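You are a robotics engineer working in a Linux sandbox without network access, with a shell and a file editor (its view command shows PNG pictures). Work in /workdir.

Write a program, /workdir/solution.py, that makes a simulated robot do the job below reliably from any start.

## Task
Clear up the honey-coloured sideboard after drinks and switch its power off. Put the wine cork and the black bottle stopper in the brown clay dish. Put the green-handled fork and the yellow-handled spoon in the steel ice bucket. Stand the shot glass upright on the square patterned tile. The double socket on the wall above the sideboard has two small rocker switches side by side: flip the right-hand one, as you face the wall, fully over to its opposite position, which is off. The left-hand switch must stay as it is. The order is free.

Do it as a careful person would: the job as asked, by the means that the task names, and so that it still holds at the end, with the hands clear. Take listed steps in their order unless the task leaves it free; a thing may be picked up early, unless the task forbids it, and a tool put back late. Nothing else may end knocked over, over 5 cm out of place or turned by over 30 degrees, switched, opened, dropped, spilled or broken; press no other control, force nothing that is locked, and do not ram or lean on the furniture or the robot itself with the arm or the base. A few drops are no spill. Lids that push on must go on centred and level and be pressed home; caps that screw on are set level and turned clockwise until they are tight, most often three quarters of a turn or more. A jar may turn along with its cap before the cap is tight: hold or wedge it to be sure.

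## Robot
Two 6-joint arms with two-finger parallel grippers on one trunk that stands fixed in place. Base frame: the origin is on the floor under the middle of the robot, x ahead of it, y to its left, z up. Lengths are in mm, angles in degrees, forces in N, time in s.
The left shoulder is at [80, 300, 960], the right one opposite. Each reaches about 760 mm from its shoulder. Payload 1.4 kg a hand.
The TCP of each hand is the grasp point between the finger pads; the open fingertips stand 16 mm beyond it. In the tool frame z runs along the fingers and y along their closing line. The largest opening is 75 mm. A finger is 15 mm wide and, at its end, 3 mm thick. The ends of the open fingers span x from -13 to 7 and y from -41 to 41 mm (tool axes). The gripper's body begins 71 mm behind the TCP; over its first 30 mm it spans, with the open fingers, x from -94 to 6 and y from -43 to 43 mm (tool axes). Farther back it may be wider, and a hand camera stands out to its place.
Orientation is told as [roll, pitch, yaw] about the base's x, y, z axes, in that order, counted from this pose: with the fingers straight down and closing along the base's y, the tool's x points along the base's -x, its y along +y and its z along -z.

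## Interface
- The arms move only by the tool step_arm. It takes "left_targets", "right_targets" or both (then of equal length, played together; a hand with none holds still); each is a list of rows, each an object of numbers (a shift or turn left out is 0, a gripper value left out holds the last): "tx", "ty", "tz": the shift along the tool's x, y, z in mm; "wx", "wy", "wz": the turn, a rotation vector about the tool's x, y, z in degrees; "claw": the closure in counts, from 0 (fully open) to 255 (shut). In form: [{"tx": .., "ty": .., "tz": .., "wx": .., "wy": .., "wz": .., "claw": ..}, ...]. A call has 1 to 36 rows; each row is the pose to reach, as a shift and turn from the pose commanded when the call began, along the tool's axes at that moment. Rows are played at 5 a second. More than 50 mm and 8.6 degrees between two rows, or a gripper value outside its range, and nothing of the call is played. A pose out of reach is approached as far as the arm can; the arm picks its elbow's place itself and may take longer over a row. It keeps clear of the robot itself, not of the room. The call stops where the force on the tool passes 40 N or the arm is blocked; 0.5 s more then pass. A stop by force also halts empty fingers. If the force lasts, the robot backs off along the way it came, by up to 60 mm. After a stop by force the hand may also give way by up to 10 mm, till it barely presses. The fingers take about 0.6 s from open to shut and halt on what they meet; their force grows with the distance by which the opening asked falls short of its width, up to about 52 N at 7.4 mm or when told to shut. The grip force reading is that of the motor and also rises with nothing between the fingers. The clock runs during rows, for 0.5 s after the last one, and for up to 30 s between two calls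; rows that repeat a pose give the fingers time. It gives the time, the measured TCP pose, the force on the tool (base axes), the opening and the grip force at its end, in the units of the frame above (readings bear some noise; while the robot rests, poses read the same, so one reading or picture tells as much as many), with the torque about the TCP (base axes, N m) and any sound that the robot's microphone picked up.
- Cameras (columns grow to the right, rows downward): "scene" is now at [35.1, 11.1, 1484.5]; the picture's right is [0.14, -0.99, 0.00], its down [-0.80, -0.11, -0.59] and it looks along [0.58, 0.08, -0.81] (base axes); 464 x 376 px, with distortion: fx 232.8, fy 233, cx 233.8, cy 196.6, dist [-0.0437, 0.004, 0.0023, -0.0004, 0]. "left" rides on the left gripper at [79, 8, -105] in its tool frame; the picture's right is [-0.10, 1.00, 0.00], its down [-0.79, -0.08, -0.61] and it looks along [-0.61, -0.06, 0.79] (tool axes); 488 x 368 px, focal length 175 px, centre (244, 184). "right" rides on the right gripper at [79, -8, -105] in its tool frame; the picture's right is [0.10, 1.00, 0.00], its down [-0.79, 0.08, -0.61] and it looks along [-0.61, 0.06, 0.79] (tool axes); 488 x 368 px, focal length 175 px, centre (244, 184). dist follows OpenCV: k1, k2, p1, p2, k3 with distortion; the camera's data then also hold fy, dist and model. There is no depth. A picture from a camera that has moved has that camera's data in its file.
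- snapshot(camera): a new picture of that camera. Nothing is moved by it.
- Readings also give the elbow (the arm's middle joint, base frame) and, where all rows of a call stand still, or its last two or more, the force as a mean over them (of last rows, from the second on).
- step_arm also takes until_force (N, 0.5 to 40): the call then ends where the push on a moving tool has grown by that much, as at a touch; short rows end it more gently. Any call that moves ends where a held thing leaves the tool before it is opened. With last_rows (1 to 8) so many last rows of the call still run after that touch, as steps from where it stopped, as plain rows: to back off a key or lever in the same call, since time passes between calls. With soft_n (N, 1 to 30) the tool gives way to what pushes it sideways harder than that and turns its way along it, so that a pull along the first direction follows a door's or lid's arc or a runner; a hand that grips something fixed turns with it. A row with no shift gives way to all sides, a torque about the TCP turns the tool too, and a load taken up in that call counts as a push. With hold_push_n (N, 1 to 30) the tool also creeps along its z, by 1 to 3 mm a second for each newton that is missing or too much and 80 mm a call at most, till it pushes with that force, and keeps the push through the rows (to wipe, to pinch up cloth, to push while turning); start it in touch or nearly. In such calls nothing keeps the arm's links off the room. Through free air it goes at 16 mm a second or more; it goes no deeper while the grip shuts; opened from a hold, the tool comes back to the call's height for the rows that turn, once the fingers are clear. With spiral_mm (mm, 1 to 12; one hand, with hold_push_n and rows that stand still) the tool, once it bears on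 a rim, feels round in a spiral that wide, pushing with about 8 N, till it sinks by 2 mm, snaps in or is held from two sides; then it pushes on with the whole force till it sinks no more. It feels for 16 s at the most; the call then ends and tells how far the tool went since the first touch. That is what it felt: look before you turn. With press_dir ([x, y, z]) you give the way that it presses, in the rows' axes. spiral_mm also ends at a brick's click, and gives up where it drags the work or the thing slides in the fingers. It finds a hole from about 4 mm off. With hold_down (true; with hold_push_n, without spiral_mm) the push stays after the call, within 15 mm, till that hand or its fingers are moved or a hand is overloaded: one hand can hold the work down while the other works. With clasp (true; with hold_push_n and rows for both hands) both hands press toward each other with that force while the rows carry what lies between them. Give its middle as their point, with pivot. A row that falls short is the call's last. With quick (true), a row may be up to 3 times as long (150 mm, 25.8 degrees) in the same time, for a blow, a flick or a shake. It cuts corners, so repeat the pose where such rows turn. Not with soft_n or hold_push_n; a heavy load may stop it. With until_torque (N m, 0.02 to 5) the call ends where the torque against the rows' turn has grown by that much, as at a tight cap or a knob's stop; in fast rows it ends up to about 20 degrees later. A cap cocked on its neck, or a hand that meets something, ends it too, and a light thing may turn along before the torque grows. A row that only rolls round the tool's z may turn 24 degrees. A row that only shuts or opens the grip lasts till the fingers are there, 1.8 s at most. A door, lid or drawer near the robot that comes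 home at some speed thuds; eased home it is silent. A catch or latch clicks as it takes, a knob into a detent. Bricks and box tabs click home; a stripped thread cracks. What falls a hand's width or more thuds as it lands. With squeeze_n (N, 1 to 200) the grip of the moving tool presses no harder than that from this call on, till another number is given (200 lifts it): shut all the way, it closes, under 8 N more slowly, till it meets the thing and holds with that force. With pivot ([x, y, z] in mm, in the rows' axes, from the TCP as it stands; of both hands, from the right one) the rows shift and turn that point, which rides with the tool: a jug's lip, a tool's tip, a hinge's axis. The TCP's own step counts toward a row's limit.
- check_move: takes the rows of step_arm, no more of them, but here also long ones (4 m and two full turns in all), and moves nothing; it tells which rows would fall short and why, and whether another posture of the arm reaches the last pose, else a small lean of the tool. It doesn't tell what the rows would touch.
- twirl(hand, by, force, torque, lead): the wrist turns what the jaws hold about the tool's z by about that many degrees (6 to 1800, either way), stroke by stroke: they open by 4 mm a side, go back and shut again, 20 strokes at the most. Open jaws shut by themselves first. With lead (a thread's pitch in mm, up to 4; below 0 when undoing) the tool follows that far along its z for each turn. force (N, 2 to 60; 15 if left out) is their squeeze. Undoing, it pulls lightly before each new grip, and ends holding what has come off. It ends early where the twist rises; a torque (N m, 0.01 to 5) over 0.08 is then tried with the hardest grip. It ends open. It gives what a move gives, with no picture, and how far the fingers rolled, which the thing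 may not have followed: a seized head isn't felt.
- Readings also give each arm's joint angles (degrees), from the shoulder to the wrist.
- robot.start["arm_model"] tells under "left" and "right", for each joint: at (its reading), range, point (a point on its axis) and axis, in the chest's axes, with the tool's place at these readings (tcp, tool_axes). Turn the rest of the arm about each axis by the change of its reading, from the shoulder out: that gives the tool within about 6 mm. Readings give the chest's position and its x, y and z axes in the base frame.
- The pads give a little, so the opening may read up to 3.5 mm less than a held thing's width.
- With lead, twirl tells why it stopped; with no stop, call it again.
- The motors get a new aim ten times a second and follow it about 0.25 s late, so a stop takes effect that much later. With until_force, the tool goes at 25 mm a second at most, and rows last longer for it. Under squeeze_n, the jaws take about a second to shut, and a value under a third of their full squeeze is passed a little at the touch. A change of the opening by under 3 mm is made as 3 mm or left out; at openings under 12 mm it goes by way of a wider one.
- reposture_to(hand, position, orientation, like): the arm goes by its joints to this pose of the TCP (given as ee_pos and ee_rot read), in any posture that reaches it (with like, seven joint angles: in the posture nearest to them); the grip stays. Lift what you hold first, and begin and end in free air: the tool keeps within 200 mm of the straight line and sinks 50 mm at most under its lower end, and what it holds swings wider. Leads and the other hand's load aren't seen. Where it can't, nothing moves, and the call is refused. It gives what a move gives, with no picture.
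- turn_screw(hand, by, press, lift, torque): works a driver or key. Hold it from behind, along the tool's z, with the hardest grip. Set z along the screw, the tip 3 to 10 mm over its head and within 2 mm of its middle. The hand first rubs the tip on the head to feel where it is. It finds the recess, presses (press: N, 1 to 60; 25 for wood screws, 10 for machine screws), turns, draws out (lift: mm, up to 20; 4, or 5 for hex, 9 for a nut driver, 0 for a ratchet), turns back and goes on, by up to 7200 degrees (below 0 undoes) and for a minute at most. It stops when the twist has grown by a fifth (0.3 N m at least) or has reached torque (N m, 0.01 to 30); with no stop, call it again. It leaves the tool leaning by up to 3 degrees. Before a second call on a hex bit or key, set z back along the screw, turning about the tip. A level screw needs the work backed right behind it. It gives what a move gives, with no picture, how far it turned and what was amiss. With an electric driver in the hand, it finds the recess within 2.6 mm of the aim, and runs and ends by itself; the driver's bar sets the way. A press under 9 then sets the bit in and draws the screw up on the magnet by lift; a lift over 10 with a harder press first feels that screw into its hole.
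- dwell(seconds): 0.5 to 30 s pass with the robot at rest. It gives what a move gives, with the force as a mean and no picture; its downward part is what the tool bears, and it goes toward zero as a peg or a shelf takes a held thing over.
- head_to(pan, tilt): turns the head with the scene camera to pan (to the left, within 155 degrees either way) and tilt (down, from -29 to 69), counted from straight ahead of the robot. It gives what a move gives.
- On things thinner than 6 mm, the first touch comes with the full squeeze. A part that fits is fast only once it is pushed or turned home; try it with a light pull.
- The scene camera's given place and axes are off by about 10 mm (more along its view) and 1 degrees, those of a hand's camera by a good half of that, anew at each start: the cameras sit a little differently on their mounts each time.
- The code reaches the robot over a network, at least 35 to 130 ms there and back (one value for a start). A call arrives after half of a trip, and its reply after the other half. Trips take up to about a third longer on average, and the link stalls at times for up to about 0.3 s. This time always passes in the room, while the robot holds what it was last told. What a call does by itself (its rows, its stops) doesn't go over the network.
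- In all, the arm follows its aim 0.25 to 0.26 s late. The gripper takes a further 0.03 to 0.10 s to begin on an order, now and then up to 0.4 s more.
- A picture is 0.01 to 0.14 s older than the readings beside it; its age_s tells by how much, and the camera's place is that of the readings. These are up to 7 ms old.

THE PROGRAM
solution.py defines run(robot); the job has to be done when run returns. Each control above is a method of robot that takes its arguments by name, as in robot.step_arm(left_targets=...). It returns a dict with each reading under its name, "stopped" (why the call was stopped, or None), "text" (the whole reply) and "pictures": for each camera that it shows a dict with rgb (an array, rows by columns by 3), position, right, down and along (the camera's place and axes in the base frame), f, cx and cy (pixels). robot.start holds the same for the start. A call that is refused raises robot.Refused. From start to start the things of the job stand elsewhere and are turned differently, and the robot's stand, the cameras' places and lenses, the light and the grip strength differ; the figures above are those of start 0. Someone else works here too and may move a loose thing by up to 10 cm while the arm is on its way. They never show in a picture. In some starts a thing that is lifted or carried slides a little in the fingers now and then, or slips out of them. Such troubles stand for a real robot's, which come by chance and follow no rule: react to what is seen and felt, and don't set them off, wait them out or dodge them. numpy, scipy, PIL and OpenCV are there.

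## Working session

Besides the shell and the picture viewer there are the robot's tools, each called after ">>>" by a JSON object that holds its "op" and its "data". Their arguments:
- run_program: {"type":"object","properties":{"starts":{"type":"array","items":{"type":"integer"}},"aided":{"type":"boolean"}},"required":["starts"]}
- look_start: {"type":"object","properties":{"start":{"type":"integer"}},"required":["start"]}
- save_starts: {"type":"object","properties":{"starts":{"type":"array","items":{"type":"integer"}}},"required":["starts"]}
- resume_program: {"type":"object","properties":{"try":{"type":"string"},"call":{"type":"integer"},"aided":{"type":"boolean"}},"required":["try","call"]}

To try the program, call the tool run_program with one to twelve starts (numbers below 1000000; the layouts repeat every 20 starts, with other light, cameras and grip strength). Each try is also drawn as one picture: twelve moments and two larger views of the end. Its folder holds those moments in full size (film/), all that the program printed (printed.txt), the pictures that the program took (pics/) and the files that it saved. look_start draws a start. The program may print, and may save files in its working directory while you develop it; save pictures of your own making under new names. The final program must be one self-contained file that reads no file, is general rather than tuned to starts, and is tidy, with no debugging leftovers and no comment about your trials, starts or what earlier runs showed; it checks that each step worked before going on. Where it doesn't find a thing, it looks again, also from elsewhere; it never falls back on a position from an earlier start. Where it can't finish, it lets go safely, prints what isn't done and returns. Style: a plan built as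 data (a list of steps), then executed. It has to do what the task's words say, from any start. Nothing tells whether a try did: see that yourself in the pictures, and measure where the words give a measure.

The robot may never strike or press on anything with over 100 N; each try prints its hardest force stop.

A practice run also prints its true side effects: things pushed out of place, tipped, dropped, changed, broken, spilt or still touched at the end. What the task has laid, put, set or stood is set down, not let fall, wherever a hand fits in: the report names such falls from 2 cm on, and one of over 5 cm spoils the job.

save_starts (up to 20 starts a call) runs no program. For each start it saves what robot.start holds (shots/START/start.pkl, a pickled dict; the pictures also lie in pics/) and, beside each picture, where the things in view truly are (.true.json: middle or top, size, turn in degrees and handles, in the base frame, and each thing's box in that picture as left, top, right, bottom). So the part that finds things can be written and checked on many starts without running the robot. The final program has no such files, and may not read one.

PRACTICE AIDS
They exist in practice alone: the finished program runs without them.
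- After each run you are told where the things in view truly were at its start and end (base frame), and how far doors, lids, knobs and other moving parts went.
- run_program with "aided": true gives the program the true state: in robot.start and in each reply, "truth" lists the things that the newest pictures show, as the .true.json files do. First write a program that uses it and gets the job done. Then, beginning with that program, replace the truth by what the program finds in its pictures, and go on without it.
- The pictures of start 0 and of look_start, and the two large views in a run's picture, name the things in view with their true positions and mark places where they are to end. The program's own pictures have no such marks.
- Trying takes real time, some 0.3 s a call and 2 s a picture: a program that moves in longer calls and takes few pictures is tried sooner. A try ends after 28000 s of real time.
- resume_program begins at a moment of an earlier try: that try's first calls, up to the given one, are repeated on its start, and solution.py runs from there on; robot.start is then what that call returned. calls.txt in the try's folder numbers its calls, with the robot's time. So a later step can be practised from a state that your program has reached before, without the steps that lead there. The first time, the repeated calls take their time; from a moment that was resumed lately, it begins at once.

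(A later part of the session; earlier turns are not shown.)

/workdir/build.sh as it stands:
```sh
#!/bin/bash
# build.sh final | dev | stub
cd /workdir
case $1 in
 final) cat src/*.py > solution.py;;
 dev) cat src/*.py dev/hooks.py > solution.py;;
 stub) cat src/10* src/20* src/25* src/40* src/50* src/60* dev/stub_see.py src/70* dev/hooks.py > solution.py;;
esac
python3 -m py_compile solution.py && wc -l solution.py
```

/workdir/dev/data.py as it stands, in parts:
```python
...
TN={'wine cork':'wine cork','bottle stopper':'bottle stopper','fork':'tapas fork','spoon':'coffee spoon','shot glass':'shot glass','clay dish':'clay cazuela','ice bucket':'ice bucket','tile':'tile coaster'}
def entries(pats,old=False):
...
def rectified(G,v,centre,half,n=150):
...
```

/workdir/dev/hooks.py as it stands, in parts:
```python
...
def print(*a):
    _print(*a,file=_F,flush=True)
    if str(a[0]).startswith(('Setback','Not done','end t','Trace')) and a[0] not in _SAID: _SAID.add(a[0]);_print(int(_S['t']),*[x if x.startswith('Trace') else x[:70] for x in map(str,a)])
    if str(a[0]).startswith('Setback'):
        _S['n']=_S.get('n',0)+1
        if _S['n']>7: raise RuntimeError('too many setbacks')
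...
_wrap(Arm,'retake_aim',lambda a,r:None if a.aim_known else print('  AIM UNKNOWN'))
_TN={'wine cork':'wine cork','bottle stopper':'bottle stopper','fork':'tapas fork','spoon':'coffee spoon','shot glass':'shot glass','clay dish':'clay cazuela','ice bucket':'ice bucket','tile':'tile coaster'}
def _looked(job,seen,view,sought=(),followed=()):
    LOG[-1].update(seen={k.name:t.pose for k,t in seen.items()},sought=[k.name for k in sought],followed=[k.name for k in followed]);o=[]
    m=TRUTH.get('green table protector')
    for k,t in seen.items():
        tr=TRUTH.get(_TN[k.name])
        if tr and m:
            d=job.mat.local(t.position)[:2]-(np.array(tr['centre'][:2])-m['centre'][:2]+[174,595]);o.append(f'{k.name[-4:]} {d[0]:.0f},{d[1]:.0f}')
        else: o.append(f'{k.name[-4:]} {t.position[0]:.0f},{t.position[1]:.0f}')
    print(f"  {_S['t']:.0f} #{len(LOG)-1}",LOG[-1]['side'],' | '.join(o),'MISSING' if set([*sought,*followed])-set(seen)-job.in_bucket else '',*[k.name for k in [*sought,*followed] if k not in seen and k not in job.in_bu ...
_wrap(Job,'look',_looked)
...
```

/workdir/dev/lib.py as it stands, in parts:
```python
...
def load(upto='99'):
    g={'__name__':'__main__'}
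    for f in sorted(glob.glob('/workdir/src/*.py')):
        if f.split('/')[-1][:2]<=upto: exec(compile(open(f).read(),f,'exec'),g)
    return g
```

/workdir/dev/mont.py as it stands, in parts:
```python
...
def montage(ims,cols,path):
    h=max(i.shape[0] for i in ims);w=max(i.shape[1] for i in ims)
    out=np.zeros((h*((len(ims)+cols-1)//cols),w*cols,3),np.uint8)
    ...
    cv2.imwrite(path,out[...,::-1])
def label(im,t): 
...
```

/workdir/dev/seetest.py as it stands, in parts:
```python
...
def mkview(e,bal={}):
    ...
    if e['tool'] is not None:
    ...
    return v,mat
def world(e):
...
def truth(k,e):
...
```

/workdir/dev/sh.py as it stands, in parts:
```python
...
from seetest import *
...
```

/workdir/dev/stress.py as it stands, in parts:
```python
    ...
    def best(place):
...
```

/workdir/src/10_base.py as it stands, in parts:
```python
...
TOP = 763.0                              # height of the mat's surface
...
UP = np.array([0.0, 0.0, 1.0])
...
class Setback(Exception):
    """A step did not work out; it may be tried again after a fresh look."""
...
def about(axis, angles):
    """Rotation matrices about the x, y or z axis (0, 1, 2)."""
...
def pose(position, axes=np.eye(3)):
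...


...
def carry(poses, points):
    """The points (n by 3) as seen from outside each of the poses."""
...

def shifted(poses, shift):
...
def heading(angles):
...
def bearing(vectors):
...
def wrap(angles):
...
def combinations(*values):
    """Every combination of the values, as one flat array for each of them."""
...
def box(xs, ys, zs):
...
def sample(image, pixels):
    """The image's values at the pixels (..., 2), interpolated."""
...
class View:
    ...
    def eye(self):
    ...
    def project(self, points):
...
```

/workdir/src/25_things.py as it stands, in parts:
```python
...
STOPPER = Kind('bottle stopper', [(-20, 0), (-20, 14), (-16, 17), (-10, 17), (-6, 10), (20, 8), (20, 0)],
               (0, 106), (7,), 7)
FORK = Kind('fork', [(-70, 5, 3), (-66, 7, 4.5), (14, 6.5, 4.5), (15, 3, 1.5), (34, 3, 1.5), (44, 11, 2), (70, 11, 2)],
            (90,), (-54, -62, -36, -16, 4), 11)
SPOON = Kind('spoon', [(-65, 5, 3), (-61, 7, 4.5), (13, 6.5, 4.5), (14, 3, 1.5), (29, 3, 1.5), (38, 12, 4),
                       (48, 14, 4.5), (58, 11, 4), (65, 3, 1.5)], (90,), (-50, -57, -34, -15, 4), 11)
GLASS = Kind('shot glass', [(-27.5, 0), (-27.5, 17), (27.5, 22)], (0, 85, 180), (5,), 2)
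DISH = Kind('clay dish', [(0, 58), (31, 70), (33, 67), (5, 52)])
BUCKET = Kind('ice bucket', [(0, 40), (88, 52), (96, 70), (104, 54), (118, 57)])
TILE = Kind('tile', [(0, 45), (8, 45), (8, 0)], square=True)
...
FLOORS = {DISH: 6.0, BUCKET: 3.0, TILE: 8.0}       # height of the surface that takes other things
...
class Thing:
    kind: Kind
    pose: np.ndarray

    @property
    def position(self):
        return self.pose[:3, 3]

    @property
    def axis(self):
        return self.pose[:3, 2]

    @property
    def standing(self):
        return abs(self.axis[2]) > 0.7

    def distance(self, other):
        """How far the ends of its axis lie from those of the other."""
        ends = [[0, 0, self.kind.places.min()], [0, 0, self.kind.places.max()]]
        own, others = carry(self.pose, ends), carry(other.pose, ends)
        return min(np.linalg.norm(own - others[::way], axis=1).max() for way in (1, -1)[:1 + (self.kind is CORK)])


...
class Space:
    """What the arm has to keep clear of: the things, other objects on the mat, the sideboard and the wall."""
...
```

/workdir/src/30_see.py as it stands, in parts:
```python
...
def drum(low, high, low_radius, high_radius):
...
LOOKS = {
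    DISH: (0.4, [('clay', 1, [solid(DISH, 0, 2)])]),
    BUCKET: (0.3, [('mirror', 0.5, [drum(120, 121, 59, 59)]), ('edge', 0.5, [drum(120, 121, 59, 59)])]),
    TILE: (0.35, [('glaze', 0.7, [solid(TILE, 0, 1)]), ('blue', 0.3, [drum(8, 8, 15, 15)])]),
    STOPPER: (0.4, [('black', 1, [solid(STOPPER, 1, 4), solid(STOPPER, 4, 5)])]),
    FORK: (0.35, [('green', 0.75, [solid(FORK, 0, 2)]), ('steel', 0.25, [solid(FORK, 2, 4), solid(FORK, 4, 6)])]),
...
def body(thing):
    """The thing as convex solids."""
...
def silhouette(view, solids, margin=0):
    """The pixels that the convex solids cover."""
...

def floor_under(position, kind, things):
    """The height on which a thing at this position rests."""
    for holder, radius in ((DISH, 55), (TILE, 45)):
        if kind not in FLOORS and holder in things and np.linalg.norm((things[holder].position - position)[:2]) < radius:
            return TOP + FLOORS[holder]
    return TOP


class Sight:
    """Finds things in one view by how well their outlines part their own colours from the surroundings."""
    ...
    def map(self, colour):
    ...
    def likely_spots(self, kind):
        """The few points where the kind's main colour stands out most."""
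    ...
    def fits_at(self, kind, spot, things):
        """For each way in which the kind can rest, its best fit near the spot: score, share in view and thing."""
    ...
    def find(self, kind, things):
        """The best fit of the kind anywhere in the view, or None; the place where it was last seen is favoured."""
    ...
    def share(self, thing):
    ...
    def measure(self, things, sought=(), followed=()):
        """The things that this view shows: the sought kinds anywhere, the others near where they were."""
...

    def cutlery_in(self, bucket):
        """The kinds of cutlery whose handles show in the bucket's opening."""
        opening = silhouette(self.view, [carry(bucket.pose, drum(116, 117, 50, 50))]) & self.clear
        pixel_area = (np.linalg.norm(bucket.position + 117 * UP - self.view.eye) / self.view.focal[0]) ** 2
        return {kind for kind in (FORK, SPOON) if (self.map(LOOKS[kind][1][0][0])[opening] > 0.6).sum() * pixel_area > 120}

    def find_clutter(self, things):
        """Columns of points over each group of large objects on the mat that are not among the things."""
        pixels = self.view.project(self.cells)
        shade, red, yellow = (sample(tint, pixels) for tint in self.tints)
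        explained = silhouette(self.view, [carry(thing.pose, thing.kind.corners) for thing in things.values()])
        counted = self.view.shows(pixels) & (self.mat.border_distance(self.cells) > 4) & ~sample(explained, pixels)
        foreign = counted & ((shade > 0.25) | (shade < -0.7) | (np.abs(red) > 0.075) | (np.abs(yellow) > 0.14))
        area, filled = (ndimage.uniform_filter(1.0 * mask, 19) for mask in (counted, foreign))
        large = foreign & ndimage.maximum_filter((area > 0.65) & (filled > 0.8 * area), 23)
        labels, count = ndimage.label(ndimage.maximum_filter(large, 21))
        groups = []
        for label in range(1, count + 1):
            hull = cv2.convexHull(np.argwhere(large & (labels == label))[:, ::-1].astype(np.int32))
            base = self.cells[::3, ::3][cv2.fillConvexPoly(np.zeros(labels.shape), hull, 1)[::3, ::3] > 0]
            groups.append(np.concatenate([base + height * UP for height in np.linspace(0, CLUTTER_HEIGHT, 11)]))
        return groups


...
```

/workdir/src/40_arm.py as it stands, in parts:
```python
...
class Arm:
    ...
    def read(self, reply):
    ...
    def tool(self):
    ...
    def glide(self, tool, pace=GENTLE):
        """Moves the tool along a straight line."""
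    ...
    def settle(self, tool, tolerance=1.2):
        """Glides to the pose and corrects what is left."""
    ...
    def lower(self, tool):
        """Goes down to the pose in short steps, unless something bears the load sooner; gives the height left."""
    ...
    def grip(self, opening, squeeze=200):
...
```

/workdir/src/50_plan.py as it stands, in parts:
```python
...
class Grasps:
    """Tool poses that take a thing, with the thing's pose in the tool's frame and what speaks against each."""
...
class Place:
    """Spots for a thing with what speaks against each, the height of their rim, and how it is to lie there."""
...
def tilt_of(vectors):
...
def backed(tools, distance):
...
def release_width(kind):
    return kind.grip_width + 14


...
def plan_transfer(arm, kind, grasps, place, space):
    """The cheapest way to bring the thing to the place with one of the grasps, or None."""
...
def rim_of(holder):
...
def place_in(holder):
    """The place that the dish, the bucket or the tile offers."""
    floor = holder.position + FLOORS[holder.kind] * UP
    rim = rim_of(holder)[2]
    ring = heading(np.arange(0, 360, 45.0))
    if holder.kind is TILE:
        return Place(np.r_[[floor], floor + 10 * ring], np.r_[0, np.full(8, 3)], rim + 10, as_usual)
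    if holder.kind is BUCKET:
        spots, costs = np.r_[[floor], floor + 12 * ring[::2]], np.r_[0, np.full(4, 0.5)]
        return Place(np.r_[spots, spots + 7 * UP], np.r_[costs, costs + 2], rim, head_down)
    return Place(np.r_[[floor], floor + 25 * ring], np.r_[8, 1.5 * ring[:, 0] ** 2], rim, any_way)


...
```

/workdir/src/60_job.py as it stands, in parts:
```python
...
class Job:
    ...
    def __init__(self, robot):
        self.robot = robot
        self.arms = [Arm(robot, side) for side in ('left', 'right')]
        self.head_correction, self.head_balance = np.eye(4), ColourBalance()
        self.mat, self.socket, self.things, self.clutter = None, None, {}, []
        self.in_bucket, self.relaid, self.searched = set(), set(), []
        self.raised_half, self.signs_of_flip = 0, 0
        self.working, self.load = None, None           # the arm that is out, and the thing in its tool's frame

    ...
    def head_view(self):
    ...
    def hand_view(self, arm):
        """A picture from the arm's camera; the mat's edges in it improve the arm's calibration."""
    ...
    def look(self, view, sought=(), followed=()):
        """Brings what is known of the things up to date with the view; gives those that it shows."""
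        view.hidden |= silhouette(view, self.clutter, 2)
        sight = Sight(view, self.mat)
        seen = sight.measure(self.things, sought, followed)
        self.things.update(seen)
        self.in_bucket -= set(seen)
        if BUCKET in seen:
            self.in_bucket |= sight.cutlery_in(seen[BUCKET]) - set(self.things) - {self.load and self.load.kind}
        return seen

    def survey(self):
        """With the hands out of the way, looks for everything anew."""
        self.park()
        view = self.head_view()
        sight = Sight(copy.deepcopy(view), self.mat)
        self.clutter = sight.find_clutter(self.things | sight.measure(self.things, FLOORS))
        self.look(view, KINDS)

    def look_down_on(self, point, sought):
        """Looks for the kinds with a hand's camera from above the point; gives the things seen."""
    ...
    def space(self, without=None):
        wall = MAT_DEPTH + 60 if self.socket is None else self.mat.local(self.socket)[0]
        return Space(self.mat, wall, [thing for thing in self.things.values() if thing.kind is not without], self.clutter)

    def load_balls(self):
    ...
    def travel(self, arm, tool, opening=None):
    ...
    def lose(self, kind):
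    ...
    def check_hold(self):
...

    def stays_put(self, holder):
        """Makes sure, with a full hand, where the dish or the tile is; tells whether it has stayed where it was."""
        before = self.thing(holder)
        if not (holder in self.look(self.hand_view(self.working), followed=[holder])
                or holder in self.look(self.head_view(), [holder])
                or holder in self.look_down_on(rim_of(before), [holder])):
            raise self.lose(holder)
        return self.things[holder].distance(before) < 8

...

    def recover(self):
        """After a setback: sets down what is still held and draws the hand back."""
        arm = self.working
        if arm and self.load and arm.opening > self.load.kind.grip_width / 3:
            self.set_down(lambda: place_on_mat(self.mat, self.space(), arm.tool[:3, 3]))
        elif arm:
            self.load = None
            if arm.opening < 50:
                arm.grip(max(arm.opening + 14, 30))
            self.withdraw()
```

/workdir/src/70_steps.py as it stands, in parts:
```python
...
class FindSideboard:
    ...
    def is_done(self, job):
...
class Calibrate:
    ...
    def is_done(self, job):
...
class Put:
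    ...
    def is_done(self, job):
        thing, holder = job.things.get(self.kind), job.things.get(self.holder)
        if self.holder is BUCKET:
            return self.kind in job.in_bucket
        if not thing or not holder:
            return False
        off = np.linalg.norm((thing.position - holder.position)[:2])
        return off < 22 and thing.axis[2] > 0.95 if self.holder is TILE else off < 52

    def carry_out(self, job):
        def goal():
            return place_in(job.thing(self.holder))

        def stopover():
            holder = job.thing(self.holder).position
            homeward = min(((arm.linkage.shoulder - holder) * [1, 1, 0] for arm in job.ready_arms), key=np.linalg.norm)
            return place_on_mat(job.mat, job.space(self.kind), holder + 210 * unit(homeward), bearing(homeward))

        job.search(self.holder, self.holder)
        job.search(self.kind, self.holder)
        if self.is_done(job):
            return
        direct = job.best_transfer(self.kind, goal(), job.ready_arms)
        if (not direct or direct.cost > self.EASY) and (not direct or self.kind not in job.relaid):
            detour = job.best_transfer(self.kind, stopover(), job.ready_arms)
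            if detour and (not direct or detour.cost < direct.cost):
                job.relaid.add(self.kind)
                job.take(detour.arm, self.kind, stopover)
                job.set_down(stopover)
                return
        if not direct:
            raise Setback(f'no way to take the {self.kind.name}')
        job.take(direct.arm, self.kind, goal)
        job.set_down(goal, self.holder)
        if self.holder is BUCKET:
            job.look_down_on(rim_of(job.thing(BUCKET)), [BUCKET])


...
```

```bash
cd /workdir
grep -h "lower left" runs/009_start{2,5,17}/debug.txt | awk '{printf "%s/%s ", $3, $NF}'; cd dev && export OMP_NUM_THREADS=1 OPENBLAS_NUM_THREADS=1 && cat > t11.py <<'EOF'
from seetest import *
C=[]
for e in entries(['005*','007*','009*']):
    if e['mat'] is None or (e['side']!='scene' and not e['calibrated']) or e['phase']=='switch' or 'shot glass' not in e['shown'] or 'green table protector' not in e['truth']: continue
    if e['load'] and e['load'][0]=='shot glass': continue
    tr=truth(GLASS,e);v,mat=mkview(e);S=Sight(v,mat)
    if S.share(tr)<.6 or (e['side']!='scene' and np.linalg.norm(tr.position-v.eye)>330): continue
    ti=truth(TILE,e);g='lying' if not tr.standing else 'tile' if np.linalg.norm((ti.position-tr.position)[:2])<40 else 'mat'
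    C.append((g+('H' if e['side']=='scene' else ''),e['id'],v,tr))
ims=[]
for g,n in (('mat',8),('tile',8),('lying',8),('matH',3),('tileH',4),('lyingH',1)):
    c=[x for x in C if x[0]==g];print(g,len(c))
    for _,i,v,tr in [c[j] for j in np.unique(np.linspace(0,len(c)-1,n).astype(int))] if c else []:
        im,proj,el=rectified(G,v,tr.position,55,150);ims.append(label(im,f'{i} {el:.0f}'))
montage(ims,8,'/workdir/view/m.png')
EOF
python3 t11.py
```

```text
3.3/13.2 1.6/13.2 25.8/13.2 1.1/11.8 2.7/20.0 0.3/39.5 5.9/13.3 3.8/12.9 2.0/11.7 4.7/19.9 1.4/40.6 -0.2/13.1 1.8/13.1 29.5/13.1 0.4/22.2 -1.2/20.0 1.2/38.4 mat 41
tile 35
lying 16
matH 109
tileH 52
lyingH 10
```

View /workdir/view/m.png

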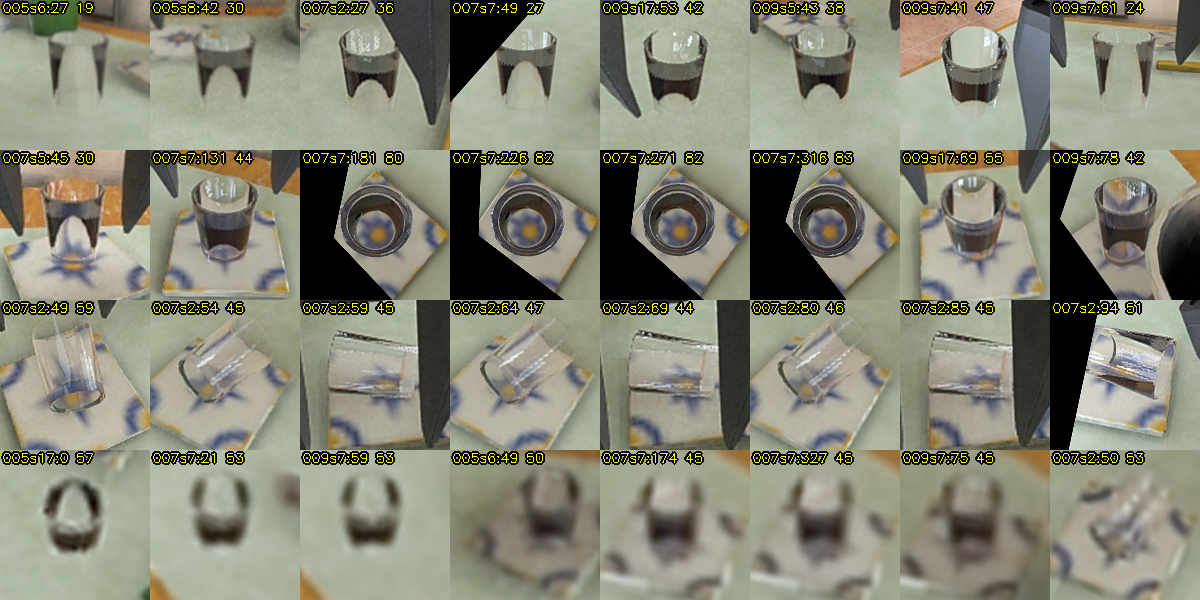

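```bash
cd /workdir && python3 - <<'EOF'
s=open('src/25_things.py').read()
s=s.replace("(0, 106), (7,), 7)","(0, 106), (10,), 7)")
s=s.replace("(90,), (-54, -62, -36, -16, 4), 11)","(90, 77, 103), (-54, -62, -36, -16, 4), 6)").replace("(65, 3, 1.5)], (90,), (-50, -57, -34, -15, 4), 11)","(65, 3, 1.5)], (90, 76, 104), (-50, -57, -34, -15, 4), 6)")
s=s.replace("""    kind: Kind
    pose: np.ndarray

    @property
    def position""","""    kind: Kind
    pose: np.ndarray
    exact: bool = False              # whether it was measured from close by

    @property
    def position""")
open('src/25_things.py','w').write(s)

s=open('src/30_see.py').read()
a=s.index("    def cutlery_in(");b=s.index("    def find_clutter(")
s=s[:a]+'''    def cutlery_in(self, bucket):
        """The pieces of cutlery whose handles show in the bucket's opening, each in the pose that covers it best."""
        view, pieces = self.view, {}
        opening = silhouette(view, [carry(bucket.pose, drum(116, 117, 50, 50))]) & self.clear
        pixel_area = (np.linalg.norm(bucket.position + 117 * UP - view.eye) / view.focal[0]) ** 2
        for kind in (FORK, SPOON):
            handle = self.map(LOOKS[kind][1][0][0])
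            if (handle[opening] > 0.6).sum() * pixel_area > 120:
                poses = shifted(leaning_poses(kind), bucket.position)
                pixels = view.project(carry(poses, box([0], [-4, 0, 4], np.arange(kind.places.min() + 2, 12, 4))))
                pieces[kind] = Thing(kind, poses[sample((handle - 0.3) * opening, pixels).sum(1).argmax()])
        return pieces

'''+s[b:]
s=s.replace('''def floor_under(''','''def leaning_poses(kind):
    """The poses in which a piece of cutlery can lean in the bucket, head down."""
    around, across = combinations(np.arange(0, 360, 7.5), np.arange(120, 241, 15))
    heads, spans = 32 * heading(around + across), 32 * heading(around + across) - 49 * heading(around)
    axes = about(2, bearing(spans)) @ about(1, 180 - np.degrees(np.arcsin(np.hypot(*spans.T[:2]) / np.ptp(kind.places))))
    return pose(heads + FLOORS[BUCKET] * UP - axes[..., 2] * kind.places.max(), axes)


def floor_under(''')
open('src/30_see.py','w').write(s)

s=open('src/50_plan.py').read()
s=s.replace("    return kind.grip_width + 14\n","    return 12 + (kind.grip_width if kind.flat else 2 * kind.half_widths.max())\n")
s=s.replace("""        spots, costs = np.r_[[floor], floor + 12 * ring[::2]], np.r_[0, np.full(4, 0.5)]
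        return Place(np.r_[spots, spots + 7 * UP], np.r_[costs, costs + 2], rim, head_down)
""","""        spots = np.r_[floor + 10 * ring[::2], floor + 22 * ring]
        return Place(np.r_[spots, spots + 12 * UP], np.repeat([0, 2], len(spots)), rim, head_down)
""")
open('src/50_plan.py','w').write(s)

s=open('src/60_job.py').read()
s=s.replace("self.in_bucket, self.relaid, self.searched = set(), set(), []","self.in_bucket, self.relaid, self.searched = {}, set(), []")
a=s.index("        sight = Sight(view, self.mat)\n        seen = sight.measure(self.things, sought");b=s.index("    def survey(")
s=s[:a]+'''        sight, close = Sight(view, self.mat), view.eye[2] < TOP + 550
        seen = sight.measure(self.things, sought, followed)
        for kind, thing in seen.items():
            known = self.things.get(kind)
            if close or not known or not known.exact or thing.distance(known) > 14:
                self.things[kind] = replace(thing, exact=close)
            self.in_bucket.pop(kind, None)
        for kind, piece in (sight.cutlery_in(seen[BUCKET]) if BUCKET in seen else {}).items():
            elsewhere = kind in self.things or (self.load and self.load.kind is kind)
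            if not elsewhere and (close or kind not in self.in_bucket):
                self.in_bucket[kind] = piece
        return seen

'''+s[b:]
s=s.replace("""        return Space(self.mat, wall, [thing for thing in self.things.values() if thing.kind is not without], self.clutter)
""","""        things = [thing for kind, thing in (self.in_bucket | self.things).items() if kind is not without]
        return Space(self.mat, wall, things, self.clutter)
""")
a=s.index("    def stays_put(");b=s.index("    def recover(")
s=s[:a]+'''    def inspect(self, holder):
        """Measures the holder from close above."""
        if holder not in self.look_down_on(rim_of(self.thing(holder)), [holder]):
            if holder not in self.look(self.head_view(), [holder]):
                raise self.lose(holder)

    def stays_put(self, holder):
        """Whether the holder under the full hand is still about where it was; a blocked view raises no doubt."""
        before = self.thing(holder)
        if holder is not BUCKET and holder in self.look(self.hand_view(self.working), followed=[holder]):
            return True
        view = self.head_view()
        blocked = Sight(view, self.mat).share(before) < 0.6
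        seen = self.look(view, [holder])
        return seen[holder].distance(before) < 14 if holder in seen else blocked and holder is BUCKET

    def carry_over(self, place, holder):
        """Brings the load above its place, following the holder if it has been moved; gives the transfer."""
        arm, kind = self.working, self.load.kind
        for trusted in (holder is None, True):
            held = Grasps(arm.tool[None], self.load.pose[None], np.zeros(1))
            transfer = plan_transfer(arm, kind, held, place(), self.space())
            if not transfer:
                raise Setback(f'no way to set the {kind.name} down')
            self.travel(arm, transfer.over)
            if trusted:
                return transfer
            before = self.things[holder].position
            if self.stays_put(holder):
                shift = self.things[holder].position - before
                return replace(transfer, over=shifted(transfer.over, shift), down=shifted(transfer.down, shift))
            self.inspect(holder)

    def set_down(self, place, holder=None):
        """Carries the load to the place, lowers it there and lets go. What stops it high up is avoided next time."""
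        arm, kind = self.working, self.load.kind
        for _ in range(3):
            transfer = self.carry_over(place, holder)
            arm.settle(transfer.over, 3)
            height = arm.lower(shifted(transfer.down, -2 * UP))
            self.check_hold()
            if height < 35:
                break
            lowest = min(carry(arm.tool @ self.load.pose, kind.corners), key=lambda corner: corner[2])
            self.clutter.append(np.linspace(lowest, lowest - height * UP, 10))
            arm.glide(transfer.over)
        else:
            raise Setback(f'something is in the way of the {kind.name}')
        arm.grip(release_width(kind))
        self.load = None
        if holder is not BUCKET:
            self.things[kind] = Thing(kind, transfer.down @ transfer.in_hand)
        arm.glide(backed(arm.tool, 55))
        if holder is BUCKET:
            self.inspect(BUCKET)
        elif kind not in self.look(self.hand_view(arm), [kind]):
            del self.things[kind]

'''+s[b:]
s=s.replace("""            if arm.opening < 50:
                arm.grip(max(arm.opening + 14, 30))""","""            if arm.opening < 50:
                arm.grip(max(arm.opening + 18, 30))""")
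open('src/60_job.py','w').write(s)

s=open('src/70_steps.py').read()
s=s.replace("""        if self.is_done(job):
            return
        direct =""","""        if self.holder is BUCKET and not job.thing(BUCKET).exact:
            job.inspect(BUCKET)
        if self.is_done(job):
            return
        direct =""")
s=s.replace("""        if self.holder is BUCKET:
            job.look_down_on(rim_of(job.thing(BUCKET)), [BUCKET])
""","")
open('src/70_steps.py','w').write(s)

s=open('dev/hooks.py').read()
s=s.replace("set(seen)-job.in_bucket","set(seen)-set(job.in_bucket)")
open('dev/hooks.py','w').write(s)
EOF
cd dev && export OMP_NUM_THREADS=1 OPENBLAS_NUM_THREADS=1 && cat > t14.py <<'EOF'
from seetest import *
for e in entries(['007*','009*']):
    if e['side']=='scene' or not e['calibrated'] or not e['phase'].startswith('lookout') or 'ice bucket' not in e['shown'] or e['truth']['ice bucket']['tilt']>5 or e['id'][:5]=='007s2' and int(e['id'][6:])>40: continue
    v,mat=mkview(e);S=Sight(v,mat);b=S.find(BUCKET,{BUCKET:truth(BUCKET,e)})
    if b is None: continue
    o=[]
    for k,t in S.cutlery_in(b).items():
        tr=e['truth'][TN[k.name]];o.append(f"{k.name} d{(t.position-carry(world(e),[tr['centre']])[0]).round()} a{wrap(bearing(t.axis)-tr['yaw']):.0f}")
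    if o: print(e['id'],round(b.distance(truth(BUCKET,e))),*o)
E=list(entries(['009_start7']))
for i in (29,30,31,32):
    e=E[i];v,mat=mkview(e);S=Sight(v,mat);tr=e['truth']['tapas fork'];c=carry(world(e),[tr['centre']])[0]
    for k in(DISH,BUCKET):
        if k is BUCKET: v.hidden|=silhouette(v,body(truth(k,e)))
    print(i,[(round(sc,2),round(tilt_of(t.axis)),(t.position-c).round().tolist()) for sp in S.likely_spots(FORK)[:2] for sc,sh,t in S.fits_at(FORK,sp,{}) if sc>.35 and abs(wrap(bearing(t.axis)-109))<30].__repr__().replace('np.float64',''))
EOF
python3 t14.py; python3 sh.py 3 009s7:32,62,63
```

```text
007s17:25 2 fork d[ 2.  1. -1.] a-0
007s17:31 3 fork d[ 5.  0. -1.] a-0
007s17:32 2 fork d[ 6. -4. -2.] a53 spoon d[ 7. -3. -7.] a-14
007s2:25 0 fork d[ 1.  3. -2.] a-9
007s2:33 4 fork d[15. -0.  0.] a30
007s2:34 4 fork d[ 2.  7. -2.] a-4 spoon d[ 18.   1. -10.] a-6
007s5:25 1 fork d[4. 0. 0.] a9
009s17:25 1 fork d[ 1. -0. -2.] a4
009s17:33 3 fork d[ 6.  1. -1.] a-10
009s17:34 0 fork d[-1. -7. -2.] a12 spoon d[  4.  -4. -14.] a1
009s17:47 1 fork d[  3. -18.   1.] a37 spoon d[  3. -12. -14.] a13
009s17:57 2 fork d[  0. -18.   1.] a30 spoon d[  2.  -8. -14.] a-0
009s2:25 0 fork d[ 2.  3. -2.] a-8
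009s2:33 4 fork d[20. -2.  1.] a36
009s2:34 2 fork d[10.  7.  1.] a30 spoon d[10. -1. -8.] a-2
009s5:26 1 fork d[ 5. -4. -4.] a8
009s5:30 2 fork d[13. -7. -4.] a-7
009s5:31 3 fork d[ 4. -1. -4.] a9 spoon d[ 1.  2. -2.] a3
29 [((0.6), 90, [14.0, 7.0, -16.0]), ((0.49), 77, [4.0, 1.0, -1.0]), ((0.49), 103, [5.0, 3.0, -2.0])]
30 [((0.51), 90, [2.0, 2.0, -16.0]), ((0.36), 77, [-3.0, 9.0, -1.0]), ((0.54), 103, [1.0, 1.0, -2.0]), ((0.51), 90, [7.0, -9.0, -16.0]), ((0.42), 77, [3.0, -7.0, -1.0]), ((0.41), 103, [3.0, -6.0, -2.0])]
31 [((0.63), 90, [3.0, -10.0, -16.0]), ((0.52), 77, [0.0, -1.0, -1.0]), ((0.56), 103, [1.0, -3.0, -2.0]), ((0.49), 90, [11.0, -38.0, -16.0]), ((0.44), 77, [12.0, -36.0, -1.0])]
32 [((0.57), 90, [3.0, -16.0, -16.0]), ((0.48), 77, [-0.0, -1.0, -1.0]), ((0.47), 103, [1.0, -6.0, -2.0]), ((0.57), 90, [3.0, -16.0, -16.0]), ((0.39), 77, [1.0, -7.0, -1.0]), ((0.47), 103, [1.0, -6.0, -2.0])]
```

View /workdir/view/m.png

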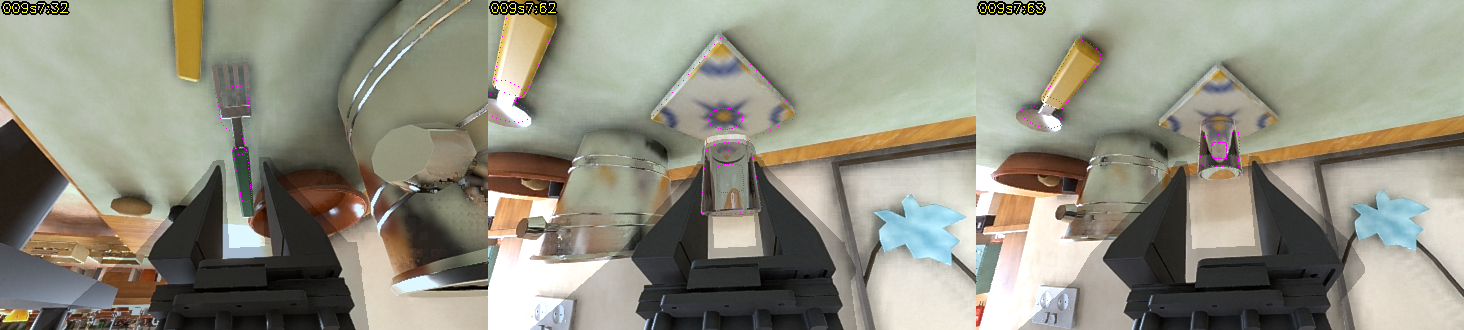

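```bash
cd /workdir && python3 - <<'EOF'
s=open('src/25_things.py').read()
s=s.replace("(90, 77, 103), (-54, -62, -36, -16, 4), 6)","(90,), (-54, -62, -36, -16, 4), 11)").replace("(90, 76, 104), (-50, -57, -34, -15, 4), 6)","(90,), (-50, -57, -34, -15, 4), 11)")
open('src/25_things.py','w').write(s)
s=open('src/60_job.py').read()
s=s.replace("""        if holder is not BUCKET:
            self.things[kind] = Thing(kind, transfer.down @ transfer.in_hand)
        arm.glide(backed(arm.tool, 55))
        if holder is BUCKET:
            self.inspect(BUCKET)
        elif kind not in self.look(self.hand_view(arm), [kind]):
            del self.things[kind]
""","""        if holder is not BUCKET:
            self.things[kind] = Thing(kind, transfer.down @ transfer.in_hand)
        arm.glide(backed(arm.tool, 55))
        if holder is BUCKET:
            self.inspect(BUCKET)
        elif kind not in self.look_down_on(self.things[kind].position, [kind]):
            del self.things[kind]
""")
open('src/60_job.py','w').write(s)
EOF
cat > dev/brief.sh <<'EOF'
#!/bin/bash
# brief.sh 010 -> notable lines of each debug.txt
for d in /workdir/runs/$1_start*; do echo "== ${d##*/}: $(grep -h 'lower left' $d/debug.txt | awk '{printf "%s/%s ", $3, $NF}') grips $(grep -h 'grip 0 ->' $d/debug.txt | awk '{printf "%s ", $5}')"; grep -E "Setback|STOP|SOUND heard [^c]|MISSING|tips False|AIM|Not done|set_down .* mat" $d/debug.txt | sed -E 's/ (dish|cket|tile|pper|fork|poon|cork|lass) -?[0-9]+,-?[0-9]+( \|)?//g' | cut -c1-110 | head -${2:-8}; done
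EOF
chmod +x dev/brief.sh; ./build.sh dev
```

```text
1900 solution.py
```

>>> {"op": "run_program", "data": {"starts": [7,17,1,3,6,8], "aided": true}}

```text
start 7: the program ran to its end; ended at 423 s after 231 calls; force stops 0; side effects: none; picture: runs/010_start7/film.png
truly, at the start (base frame, mm): wine cork middle [361.0, 229.0, 774.0], turned 170.0 degrees; clay cazuela middle [574.0, 274.0, 780.0], turned -98.0 degrees; bottle stopper middle [419.0, 208.0, 783.0], turned -168.0 degrees; tapas fork middle [365.0, 342.0, 767.0], turned -111.0 degrees; ice bucket middle [570.0, 432.0, 822.0], turned 0.0 degrees; coffee spoon middle [430.0, 462.0, 767.0], turned 90.0 degrees; shot glass middle [359.0, 512.0, 791.0], turned -36.0 degrees; tile coaster middle [545.0, 566.0, 767.0], turned -64.0 degrees; fourth socket switch middle [729.0, 35.0, 1067.0], turned to 7.0 degrees (shut -7.0, open 7.0); third socket switch middle [729.0, 65.0, 1067.0], turned to -7.0 degrees (shut -7.0, open 7.0); picnic drawer middle [458.0, 220.0, 623.0], slid to 0.0 (shut 0.0, open 291.0); bar drawer middle [458.0, 630.0, 623.0], slid to 0.0 (shut 0.0, open 291.0)
truly, at the end (base frame, mm): wine cork middle [556.0, 292.0, 780.0], turned 136.0 degrees; clay cazuela middle [574.0, 274.0, 780.0], turned -98.0 degrees; bottle stopper middle [575.0, 249.0, 789.0], turned -167.0 degrees; tapas fork middle [579.0, 427.0, 825.0], turned -165.0 degrees; ice bucket middle [570.0, 432.0, 822.0], turned 0.0 degrees; coffee spoon middle [580.0, 449.0, 824.0], turned -177.0 degrees; shot glass middle [548.0, 568.0, 799.0], turned -52.0 degrees; tile coaster middle [545.0, 566.0, 767.0], turned -64.0 degrees; fourth socket switch middle [729.0, 35.0, 1067.0], turned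 to -7.0 degrees (shut -7.0, open 7.0); third socket switch middle [729.0, 65.0, 1067.0], turned to -7.0 degrees (shut -7.0, open 7.0)
truly, parts that move: fourth socket switch turns from -7 (shut) to 7 (open) degrees: 7 at the start, -7 to 7 on the way, -7 at the end; third socket switch turns from -7 (shut) to 7 (open) degrees: -7 at the start, -7 to -7 on the way, -7 at the end; picnic drawer slides from 0 (shut) to 291 (open) mm: 0 at the start, 0 to 0 on the way, 0 at the end; bar drawer slides from 0 (shut) to 291 (open) mm: 0 at the start, 0 to 0 on the way, 0 at the end; picnic cupboard bolt slides from 0 (shut) to 24 (open) mm: 0 at the start, 0 to 0 on the way, 0 at the end; bar cupboard bolt slides from 0 (shut) to 24 (open) mm: 0 at the start, 0 to 0 on the way, 0 at the end
422 end t 422.7 cpu 70

start 17: the program ran to its end; ended at 519 s after 253 calls; force stops 0; side effects: none; picture: runs/010_start17/film.png
truly, at the start (base frame, mm): wine cork middle [482.0, -54.0, 774.0], turned -127.0 degrees; clay cazuela middle [590.0, -75.0, 780.0], turned 0.0 degrees; bottle stopper middle [384.0, -112.0, 783.0], turned 141.0 degrees; tapas fork middle [396.0, 111.0, 767.0], turned -111.0 degrees; ice bucket middle [567.0, 92.0, 822.0], turned -95.0 degrees; coffee spoon middle [463.0, 120.0, 767.0], turned -86.0 degrees; shot glass middle [430.0, 245.0, 791.0], turned 0.0 degrees; tile coaster middle [550.0, 295.0, 767.0], turned 0.0 degrees; fourth socket switch middle [729.0, -365.0, 1067.0], turned to 7.0 degrees (shut -7.0, open 7.0); third socket switch middle [729.0, -335.0, 1067.0], turned to -7.0 degrees (shut -7.0, open 7.0); green table protector middle [476.0, 460.0, 761.0], turned 0.0 degrees; bar drawer middle [458.0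, 230.0, 623.0], slid to 0.0 (shut 0.0, open 291.0); picnic drawer middle [458.0, -180.0, 623.0], slid to 0.0 (shut 0.0, open 291.0); red painted cup middle [595.0, 585.0, 813.0], turned 0.0 degrees; ceramic globe lantern middle [525.0, 690.0, 868.0], turned 0.0 degrees; cutlery drawer middle [458.0, 640.0, 623.0], slid to 0.0 (shut 0.0, open 291.0)
truly, at the end (base frame, mm): wine cork middle [586.0, -105.0, 780.0], turned -149.0 degrees; clay cazuela middle [590.0, -75.0, 780.0], turned 0.0 degrees; bottle stopper middle [588.0, -51.0, 789.0], turned 141.0 degrees; tapas fork middle [575.0, 92.0, 824.0], turned 142.0 degrees; ice bucket middle [567.0, 92.0, 822.0], turned -95.0 degrees; coffee spoon middle [578.0, 66.0, 828.0], turned 150.0 degrees; shot glass middle [549.0, 296.0, 799.0], turned 15.0 degrees; tile coaster middle [550.0, 295.0, 767.0], turned 0.0 degrees; fourth socket switch middle [729.0, -365.0, 1067.0], turned to -7.0 degrees (shut -7.0, open 7.0); third socket switch middle [729.0, -335.0, 1067.0], turned to -7.0 degrees (shut -7.0, open 7.0); citronella candle middle [378.0, 730.0, 816.0], turned 0.0 degrees; green table protector middle [476.0, 460.0, 761.0], turned 0.0 degrees; ceramic globe lantern middle [525.0, 690.0, 868.0], turned 0.0 degrees
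truly, parts that move: fourth socket switch turns from -7 (shut) to 7 (open) degrees: 7 at the start, -7 to 7 on the way, -7 at the end; third socket switch turns from -7 (shut) to 7 (open) degrees: -7 at the start, -7 to -7 on the way, -7 at the end; bar drawer slides from 0 (shut) to 291 (open) mm: 0 at the start, 0 to 0 on the way, 0 at the end; picnic drawer slides from 0 (shut) to 291 (open) mm: 0 at the start, 0 to 0 on the way, 0 at the end; cutlery drawer slides from 0 (shut) to 291 (open) mm: 0 at the start, 0 to 0 on the way, 0 at the end; bar cupboard bolt slides from 0 (shut) to 24 (open) mm: 0 at the start, 0 to 0 on the way, 0 at the end; picnic cupboard bolt slides from 0 (shut) to 24 (open) mm: 0 at the start, 0 to 0 on the way, 0 at the end
519 end t 519.2 cpu 107

start 1: the program ran to its end; ended at 458 s after 229 calls; force stops 0; side effects: none; picture: runs/010_start1/film.png
truly, at the start (base frame, mm): wine cork middle [500.0, -120.0, 774.0], turned 0.0 degrees; clay cazuela middle [640.0, -80.0, 780.0], turned 0.0 degrees; bottle stopper middle [500.0, -30.0, 783.0], turned 0.0 degrees; tapas fork middle [460.0, 60.0, 767.0], turned 90.0 degrees; ice bucket middle [620.0, 120.0, 822.0], turned 0.0 degrees; coffee spoon middle [480.0, 150.0, 767.0], turned 90.0 degrees; shot glass middle [480.0, 240.0, 791.0], turned 0.0 degrees; tile coaster middle [600.0, 290.0, 767.0], turned 0.0 degrees; fourth socket switch middle [779.0, -215.0, 1067.0], turned to 7.0 degrees (shut -7.0, open 7.0); third socket switch middle [779.0, -185.0, 1067.0], turned to -7.0 degrees (shut -7.0, open 7.0); green table protector middle [526.0, 455.0, 761.0], turned 0.0 degrees; bar drawer middle [508.0, 380.0, 623.0], slid to 0.0 (shut 0.0,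 open 291.0); red painted cup middle [645.0, 580.0, 813.0], turned 0.0 degrees; picnic drawer middle [508.0, -30.0, 623.0], slid to 0.0 (shut 0.0, open 291.0); ceramic globe lantern middle [575.0, 685.0, 868.0], turned 0.0 degrees
truly, at the end (base frame, mm): wine cork middle [642.0, -58.0, 780.0], turned 76.0 degrees; clay cazuela middle [640.0, -80.0, 780.0], turned 0.0 degrees; bottle stopper middle [638.0, -106.0, 789.0], turned 0.0 degrees; tapas fork middle [631.0, 104.0, 829.0], turned 163.0 degrees; ice bucket middle [620.0, 120.0, 822.0], turned 0.0 degrees; coffee spoon middle [632.0, 126.0, 822.0], turned 152.0 degrees; shot glass middle [600.0, 291.0, 799.0], turned 15.0 degrees; tile coaster middle [600.0, 290.0, 767.0], turned 0.0 degrees; fourth socket switch middle [779.0, -215.0, 1067.0], turned to -7.0 degrees (shut -7.0, open 7.0); third socket switch middle [779.0, -185.0, 1067.0], turned to -7.0 degrees (shut -7.0, open 7.0); citronella candle middle [428.0, 725.0, 816.0], turned 0.0 degrees
truly, parts that move: fourth socket switch turns from -7 (shut) to 7 (open) degrees: 7 at the start, -7 to 7 on the way, -7 at the end; third socket switch turns from -7 (shut) to 7 (open) degrees: -7 at the start, -7 to -7 on the way, -7 at the end; bar drawer slides from 0 (shut) to 291 (open) mm: 0 at the start, 0 to 0 on the way, 0 at the end; picnic drawer slides from 0 (shut) to 291 (open) mm: 0 at the start, 0 to 0 on the way, 0 at the end; picnic cupboard bolt slides from 0 (shut) to 24 (open) mm: 0 at the start, 0 to 0 on the way, 0 at the end; bar cupboard bolt slides from 0 (shut) to 24 (open) mm: 0 at the start, 0 to 0 on the way, 0 at the end
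458 end t 458.2 cpu 83

start 3: the program ran to its end; ended at 630 s after 278 calls; force stops 0; side effects: none; picture: runs/010_start3/film.png
truly, at the start (base frame, mm): wine cork middle [506.0, -89.0, 774.0], turned -22.0 degrees; clay cazuela middle [627.0, -109.0, 780.0], turned 87.0 degrees; bottle stopper middle [423.0, -158.0, 783.0], turned 20.0 degrees; tapas fork middle [446.0, -15.0, 767.0], turned 5.0 degrees; ice bucket middle [638.0, 66.0, 822.0], turned 84.0 degrees; coffee spoon middle [454.0, 97.0, 767.0], turned -130.0 degrees; shot glass middle [501.0, 223.0, 791.0], turned -48.0 degrees; tile coaster middle [616.0, 237.0, 767.0], turned 94.0 degrees; green table protector middle [526.0, 417.0, 761.0], turned 0.0 degrees; bar drawer middle [508.0, 280.0, 623.0], slid to 0.0 (shut 0.0, open 291.0); picnic drawer middle [508.0, -130.0, 623.0], slid to 0.0 (shut 0.0, open 291.0); red painted cup middle [645.0, 542.0, 813.0], turned 0.0 degrees; ceramic globe lantern middle [575.0, 647.0, 868.0], turned 0.0 degrees; citronella candle middle [428.0, 687.0, 816.0], turned 0.0 degrees
truly, at the end (base frame, mm): wine cork middle [626.0, -86.0, 780.0], turned 60.0 degrees; clay cazuela middle [627.0, -109.0, 780.0], turned 87.0 degrees; bottle stopper middle [625.0, -135.0, 789.0], turned 20.0 degrees; tapas fork middle [649.0, 60.0, 827.0], turned 160.0 degrees; ice bucket middle [637.0, 66.0, 822.0], turned 84.0 degrees; coffee spoon middle [637.0, 66.0, 824.0], turned 158.0 degrees; shot glass middle [614.0, 238.0, 799.0], turned -33.0 degrees; tile coaster middle [616.0, 237.0, 767.0], turned 94.0 degrees; fourth socket switch middle [779.0, -315.0, 1067.0], turned to -7.0 degrees (shut -7.0, open 7.0); third socket switch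 middle [779.0, -285.0, 1067.0], turned to -7.0 degrees (shut -7.0, open 7.0); citronella candle middle [428.0, 687.0, 816.0], turned 0.0 degrees
truly, parts that move: bar drawer slides from 0 (shut) to 291 (open) mm: 0 at the start, 0 to 0 on the way, 0 at the end; picnic drawer slides from 0 (shut) to 291 (open) mm: 0 at the start, 0 to 0 on the way, 0 at the end; fourth socket switch turns from -7 (shut) to 7 (open) degrees: 7 at the start, -7 to 7 on the way, -7 at the end; third socket switch turns from -7 (shut) to 7 (open) degrees: -7 at the start, -7 to -7 on the way, -7 at the end; picnic cupboard bolt slides from 0 (shut) to 24 (open) mm: 0 at the start, 0 to 0 on the way, 0 at the end; bar cupboard bolt slides from 0 (shut) to 24 (open) mm: 0 at the start, 0 to 0 on the way, 0 at the end
204 Setback: the left arm stopped: stopped in row 8 (left hand): the held 
630 end t 630.2 cpu 173

start 6: the program ran to its end; ended at 727 s after 312 calls; force stops 0; side effects: none; picture: runs/010_start6/film.png
truly, at the start (base frame, mm): wine cork middle [411.0, -260.0, 774.0], turned 155.0 degrees; clay cazuela middle [631.0, -273.0, 780.0], turned 168.0 degrees; bottle stopper middle [481.0, -277.0, 783.0], turned -29.0 degrees; tapas fork middle [463.0, -143.0, 767.0], turned 34.0 degrees; ice bucket middle [637.0, -62.0, 822.0], turned 164.0 degrees; coffee spoon middle [463.0, -56.0, 767.0], turned -170.0 degrees; shot glass middle [493.0, 102.0, 791.0], turned -8.0 degrees; tile coaster middle [612.0, 95.0, 767.0], turned 158.0 degrees; green table protector middle [526.0, 219.0, 761.0], turned 0.0 degrees; citronella candle middle [428.0, 489.0, 816.0], turned 0.0 degrees; ceramic globe lantern middle [575.0, 449.0, 868.0], turned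 0.0 degrees; red painted cup middle [645.0, 344.0, 813.0], turned 0.0 degrees; bar drawer middle [508.0, 280.0, 623.0], slid to 0.0 (shut 0.0, open 291.0); picnic drawer middle [508.0, -130.0, 623.0], slid to 0.0 (shut 0.0, open 291.0); copper wine rack middle [555.0, 636.0, 945.0], turned 18.0 degrees; garnacha wine bottle middle [532.0, 629.0, 858.0], turned 24.0 degrees
truly, at the end (base frame, mm): wine cork middle [634.0, -299.0, 780.0], turned -165.0 degrees; clay cazuela middle [631.0, -273.0, 780.0], turned 168.0 degrees; bottle stopper middle [631.0, -247.0, 789.0], turned -15.0 degrees; tapas fork middle [644.0, -61.0, 825.0], turned -161.0 degrees; ice bucket middle [637.0, -62.0, 822.0], turned 164.0 degrees; coffee spoon middle [654.0, -39.0, 831.0], turned -18.0 degrees; shot glass middle [614.0, 96.0, 799.0], turned 7.0 degrees; tile coaster middle [612.0, 95.0, 767.0], turned 158.0 degrees; fourth socket switch middle [779.0, -315.0, 1067.0], turned to -7.0 degrees (shut -7.0, open 7.0); third socket switch middle [779.0, -285.0, 1067.0], turned to -7.0 degrees (shut -7.0, open 7.0); citronella candle middle [428.0, 489.0, 816.0], turned 0.0 degrees; copper wine rack middle [555.0, 636.0, 945.0], turned 18.0 degrees; reserva wine bottle middle [532.0, 629.0, 1039.0], turned 19.0 degrees; crianza wine bottle middle [532.0, 629.0, 949.0], turned 20.0 degrees
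truly, parts that move: bar drawer slides from 0 (shut) to 291 (open) mm: 0 at the start, 0 to 0 on the way, 0 at the end; picnic drawer slides from 0 (shut) to 291 (open) mm: 0 at the start, 0 to 0 on the way, 0 at the end; fourth socket switch turns from -7 (shut) to 7 (open) degrees: 7 at the start, -7 to 7 on the way, -7 at the end; third socket switch turns from -7 (shut) to 7 (open) degrees: -7 at the start, -7 to -7 on the way, -7 at the end; picnic cupboard bolt slides from 0 (shut) to 24 (open) mm: 0 at the start, 0 to 0 on the way, 0 at the end; bar cupboard bolt slides from 0 (shut) to 24 (open) mm: 0 at the start, 0 to 0 on the way, 0 at the end
327 Setback: no way to take the spoon
726 end t 726.8 cpu 269

start 8: the program ran to its end; ended at 553 s after 262 calls; force stops 0; side effects: none; picture: runs/010_start8/film.png
truly, at the start (base frame, mm): wine cork middle [550.0, -70.0, 774.0], turned 0.0 degrees; clay cazuela middle [690.0, -30.0, 780.0], turned 0.0 degrees; bottle stopper middle [550.0, 20.0, 783.0], turned 0.0 degrees; tapas fork middle [510.0, 110.0, 767.0], turned 90.0 degrees; ice bucket middle [670.0, 170.0, 822.0], turned 0.0 degrees; coffee spoon middle [530.0, 200.0, 767.0], turned 90.0 degrees; shot glass middle [530.0, 290.0, 791.0], turned 0.0 degrees; tile coaster middle [650.0, 340.0, 767.0], turned 0.0 degrees; green table protector middle [576.0, 505.0, 761.0], turned 0.0 degrees; bar drawer middle [558.0, 430.0, 623.0], slid to 0.0 (shut 0.0, open 291.0); picnic drawer middle [558.0, 20.0, 623.0], slid to 0.0 (shut 0.0, open 291.0)
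truly, at the end (base frame, mm): wine cork middle [705.0, -22.0, 780.0], turned 62.0 degrees; clay cazuela middle [690.0, -30.0, 780.0], turned 0.0 degrees; bottle stopper middle [672.0, -48.0, 789.0], turned 0.0 degrees; tapas fork middle [676.0, 156.0, 826.0], turned 163.0 degrees; ice bucket middle [670.0, 170.0, 822.0], turned 0.0 degrees; coffee spoon middle [683.0, 176.0, 822.0], turned 152.0 degrees; shot glass middle [649.0, 340.0, 799.0], turned -1.0 degrees; tile coaster middle [650.0, 340.0, 767.0], turned 0.0 degrees; fourth socket switch middle [829.0, -165.0, 1067.0], turned to -7.0 degrees (shut -7.0, open 7.0); third socket switch middle [829.0, -135.0, 1067.0], turned to -7.0 degrees (shut -7.0, open 7.0)
truly, parts that move: bar drawer slides from 0 (shut) to 291 (open) mm: 0 at the start, 0 to 0 on the way, 0 at the end; picnic drawer slides from 0 (shut) to 291 (open) mm: 0 at the start, 0 to 0 on the way, 0 at the end; fourth socket switch turns from -7 (shut) to 7 (open) degrees: 7 at the start, -7 to 7 on the way, -7 at the end; third socket switch turns from -7 (shut) to 7 (open) degrees: -7 at the start, -7 to -7 on the way, -7 at the end; picnic cupboard bolt slides from 0 (shut) to 24 (open) mm: 0 at the start, 0 to 0 on the way, 0 at the end; bar cupboard bolt slides from 0 (shut) to 24 (open) mm: 0 at the start, 0 to 0 on the way, 0 at the end
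539 Setback: no way to take the spoon
539 Not done: put the spoon in the ice bucket
539 end t 539.1 cpu 114
```

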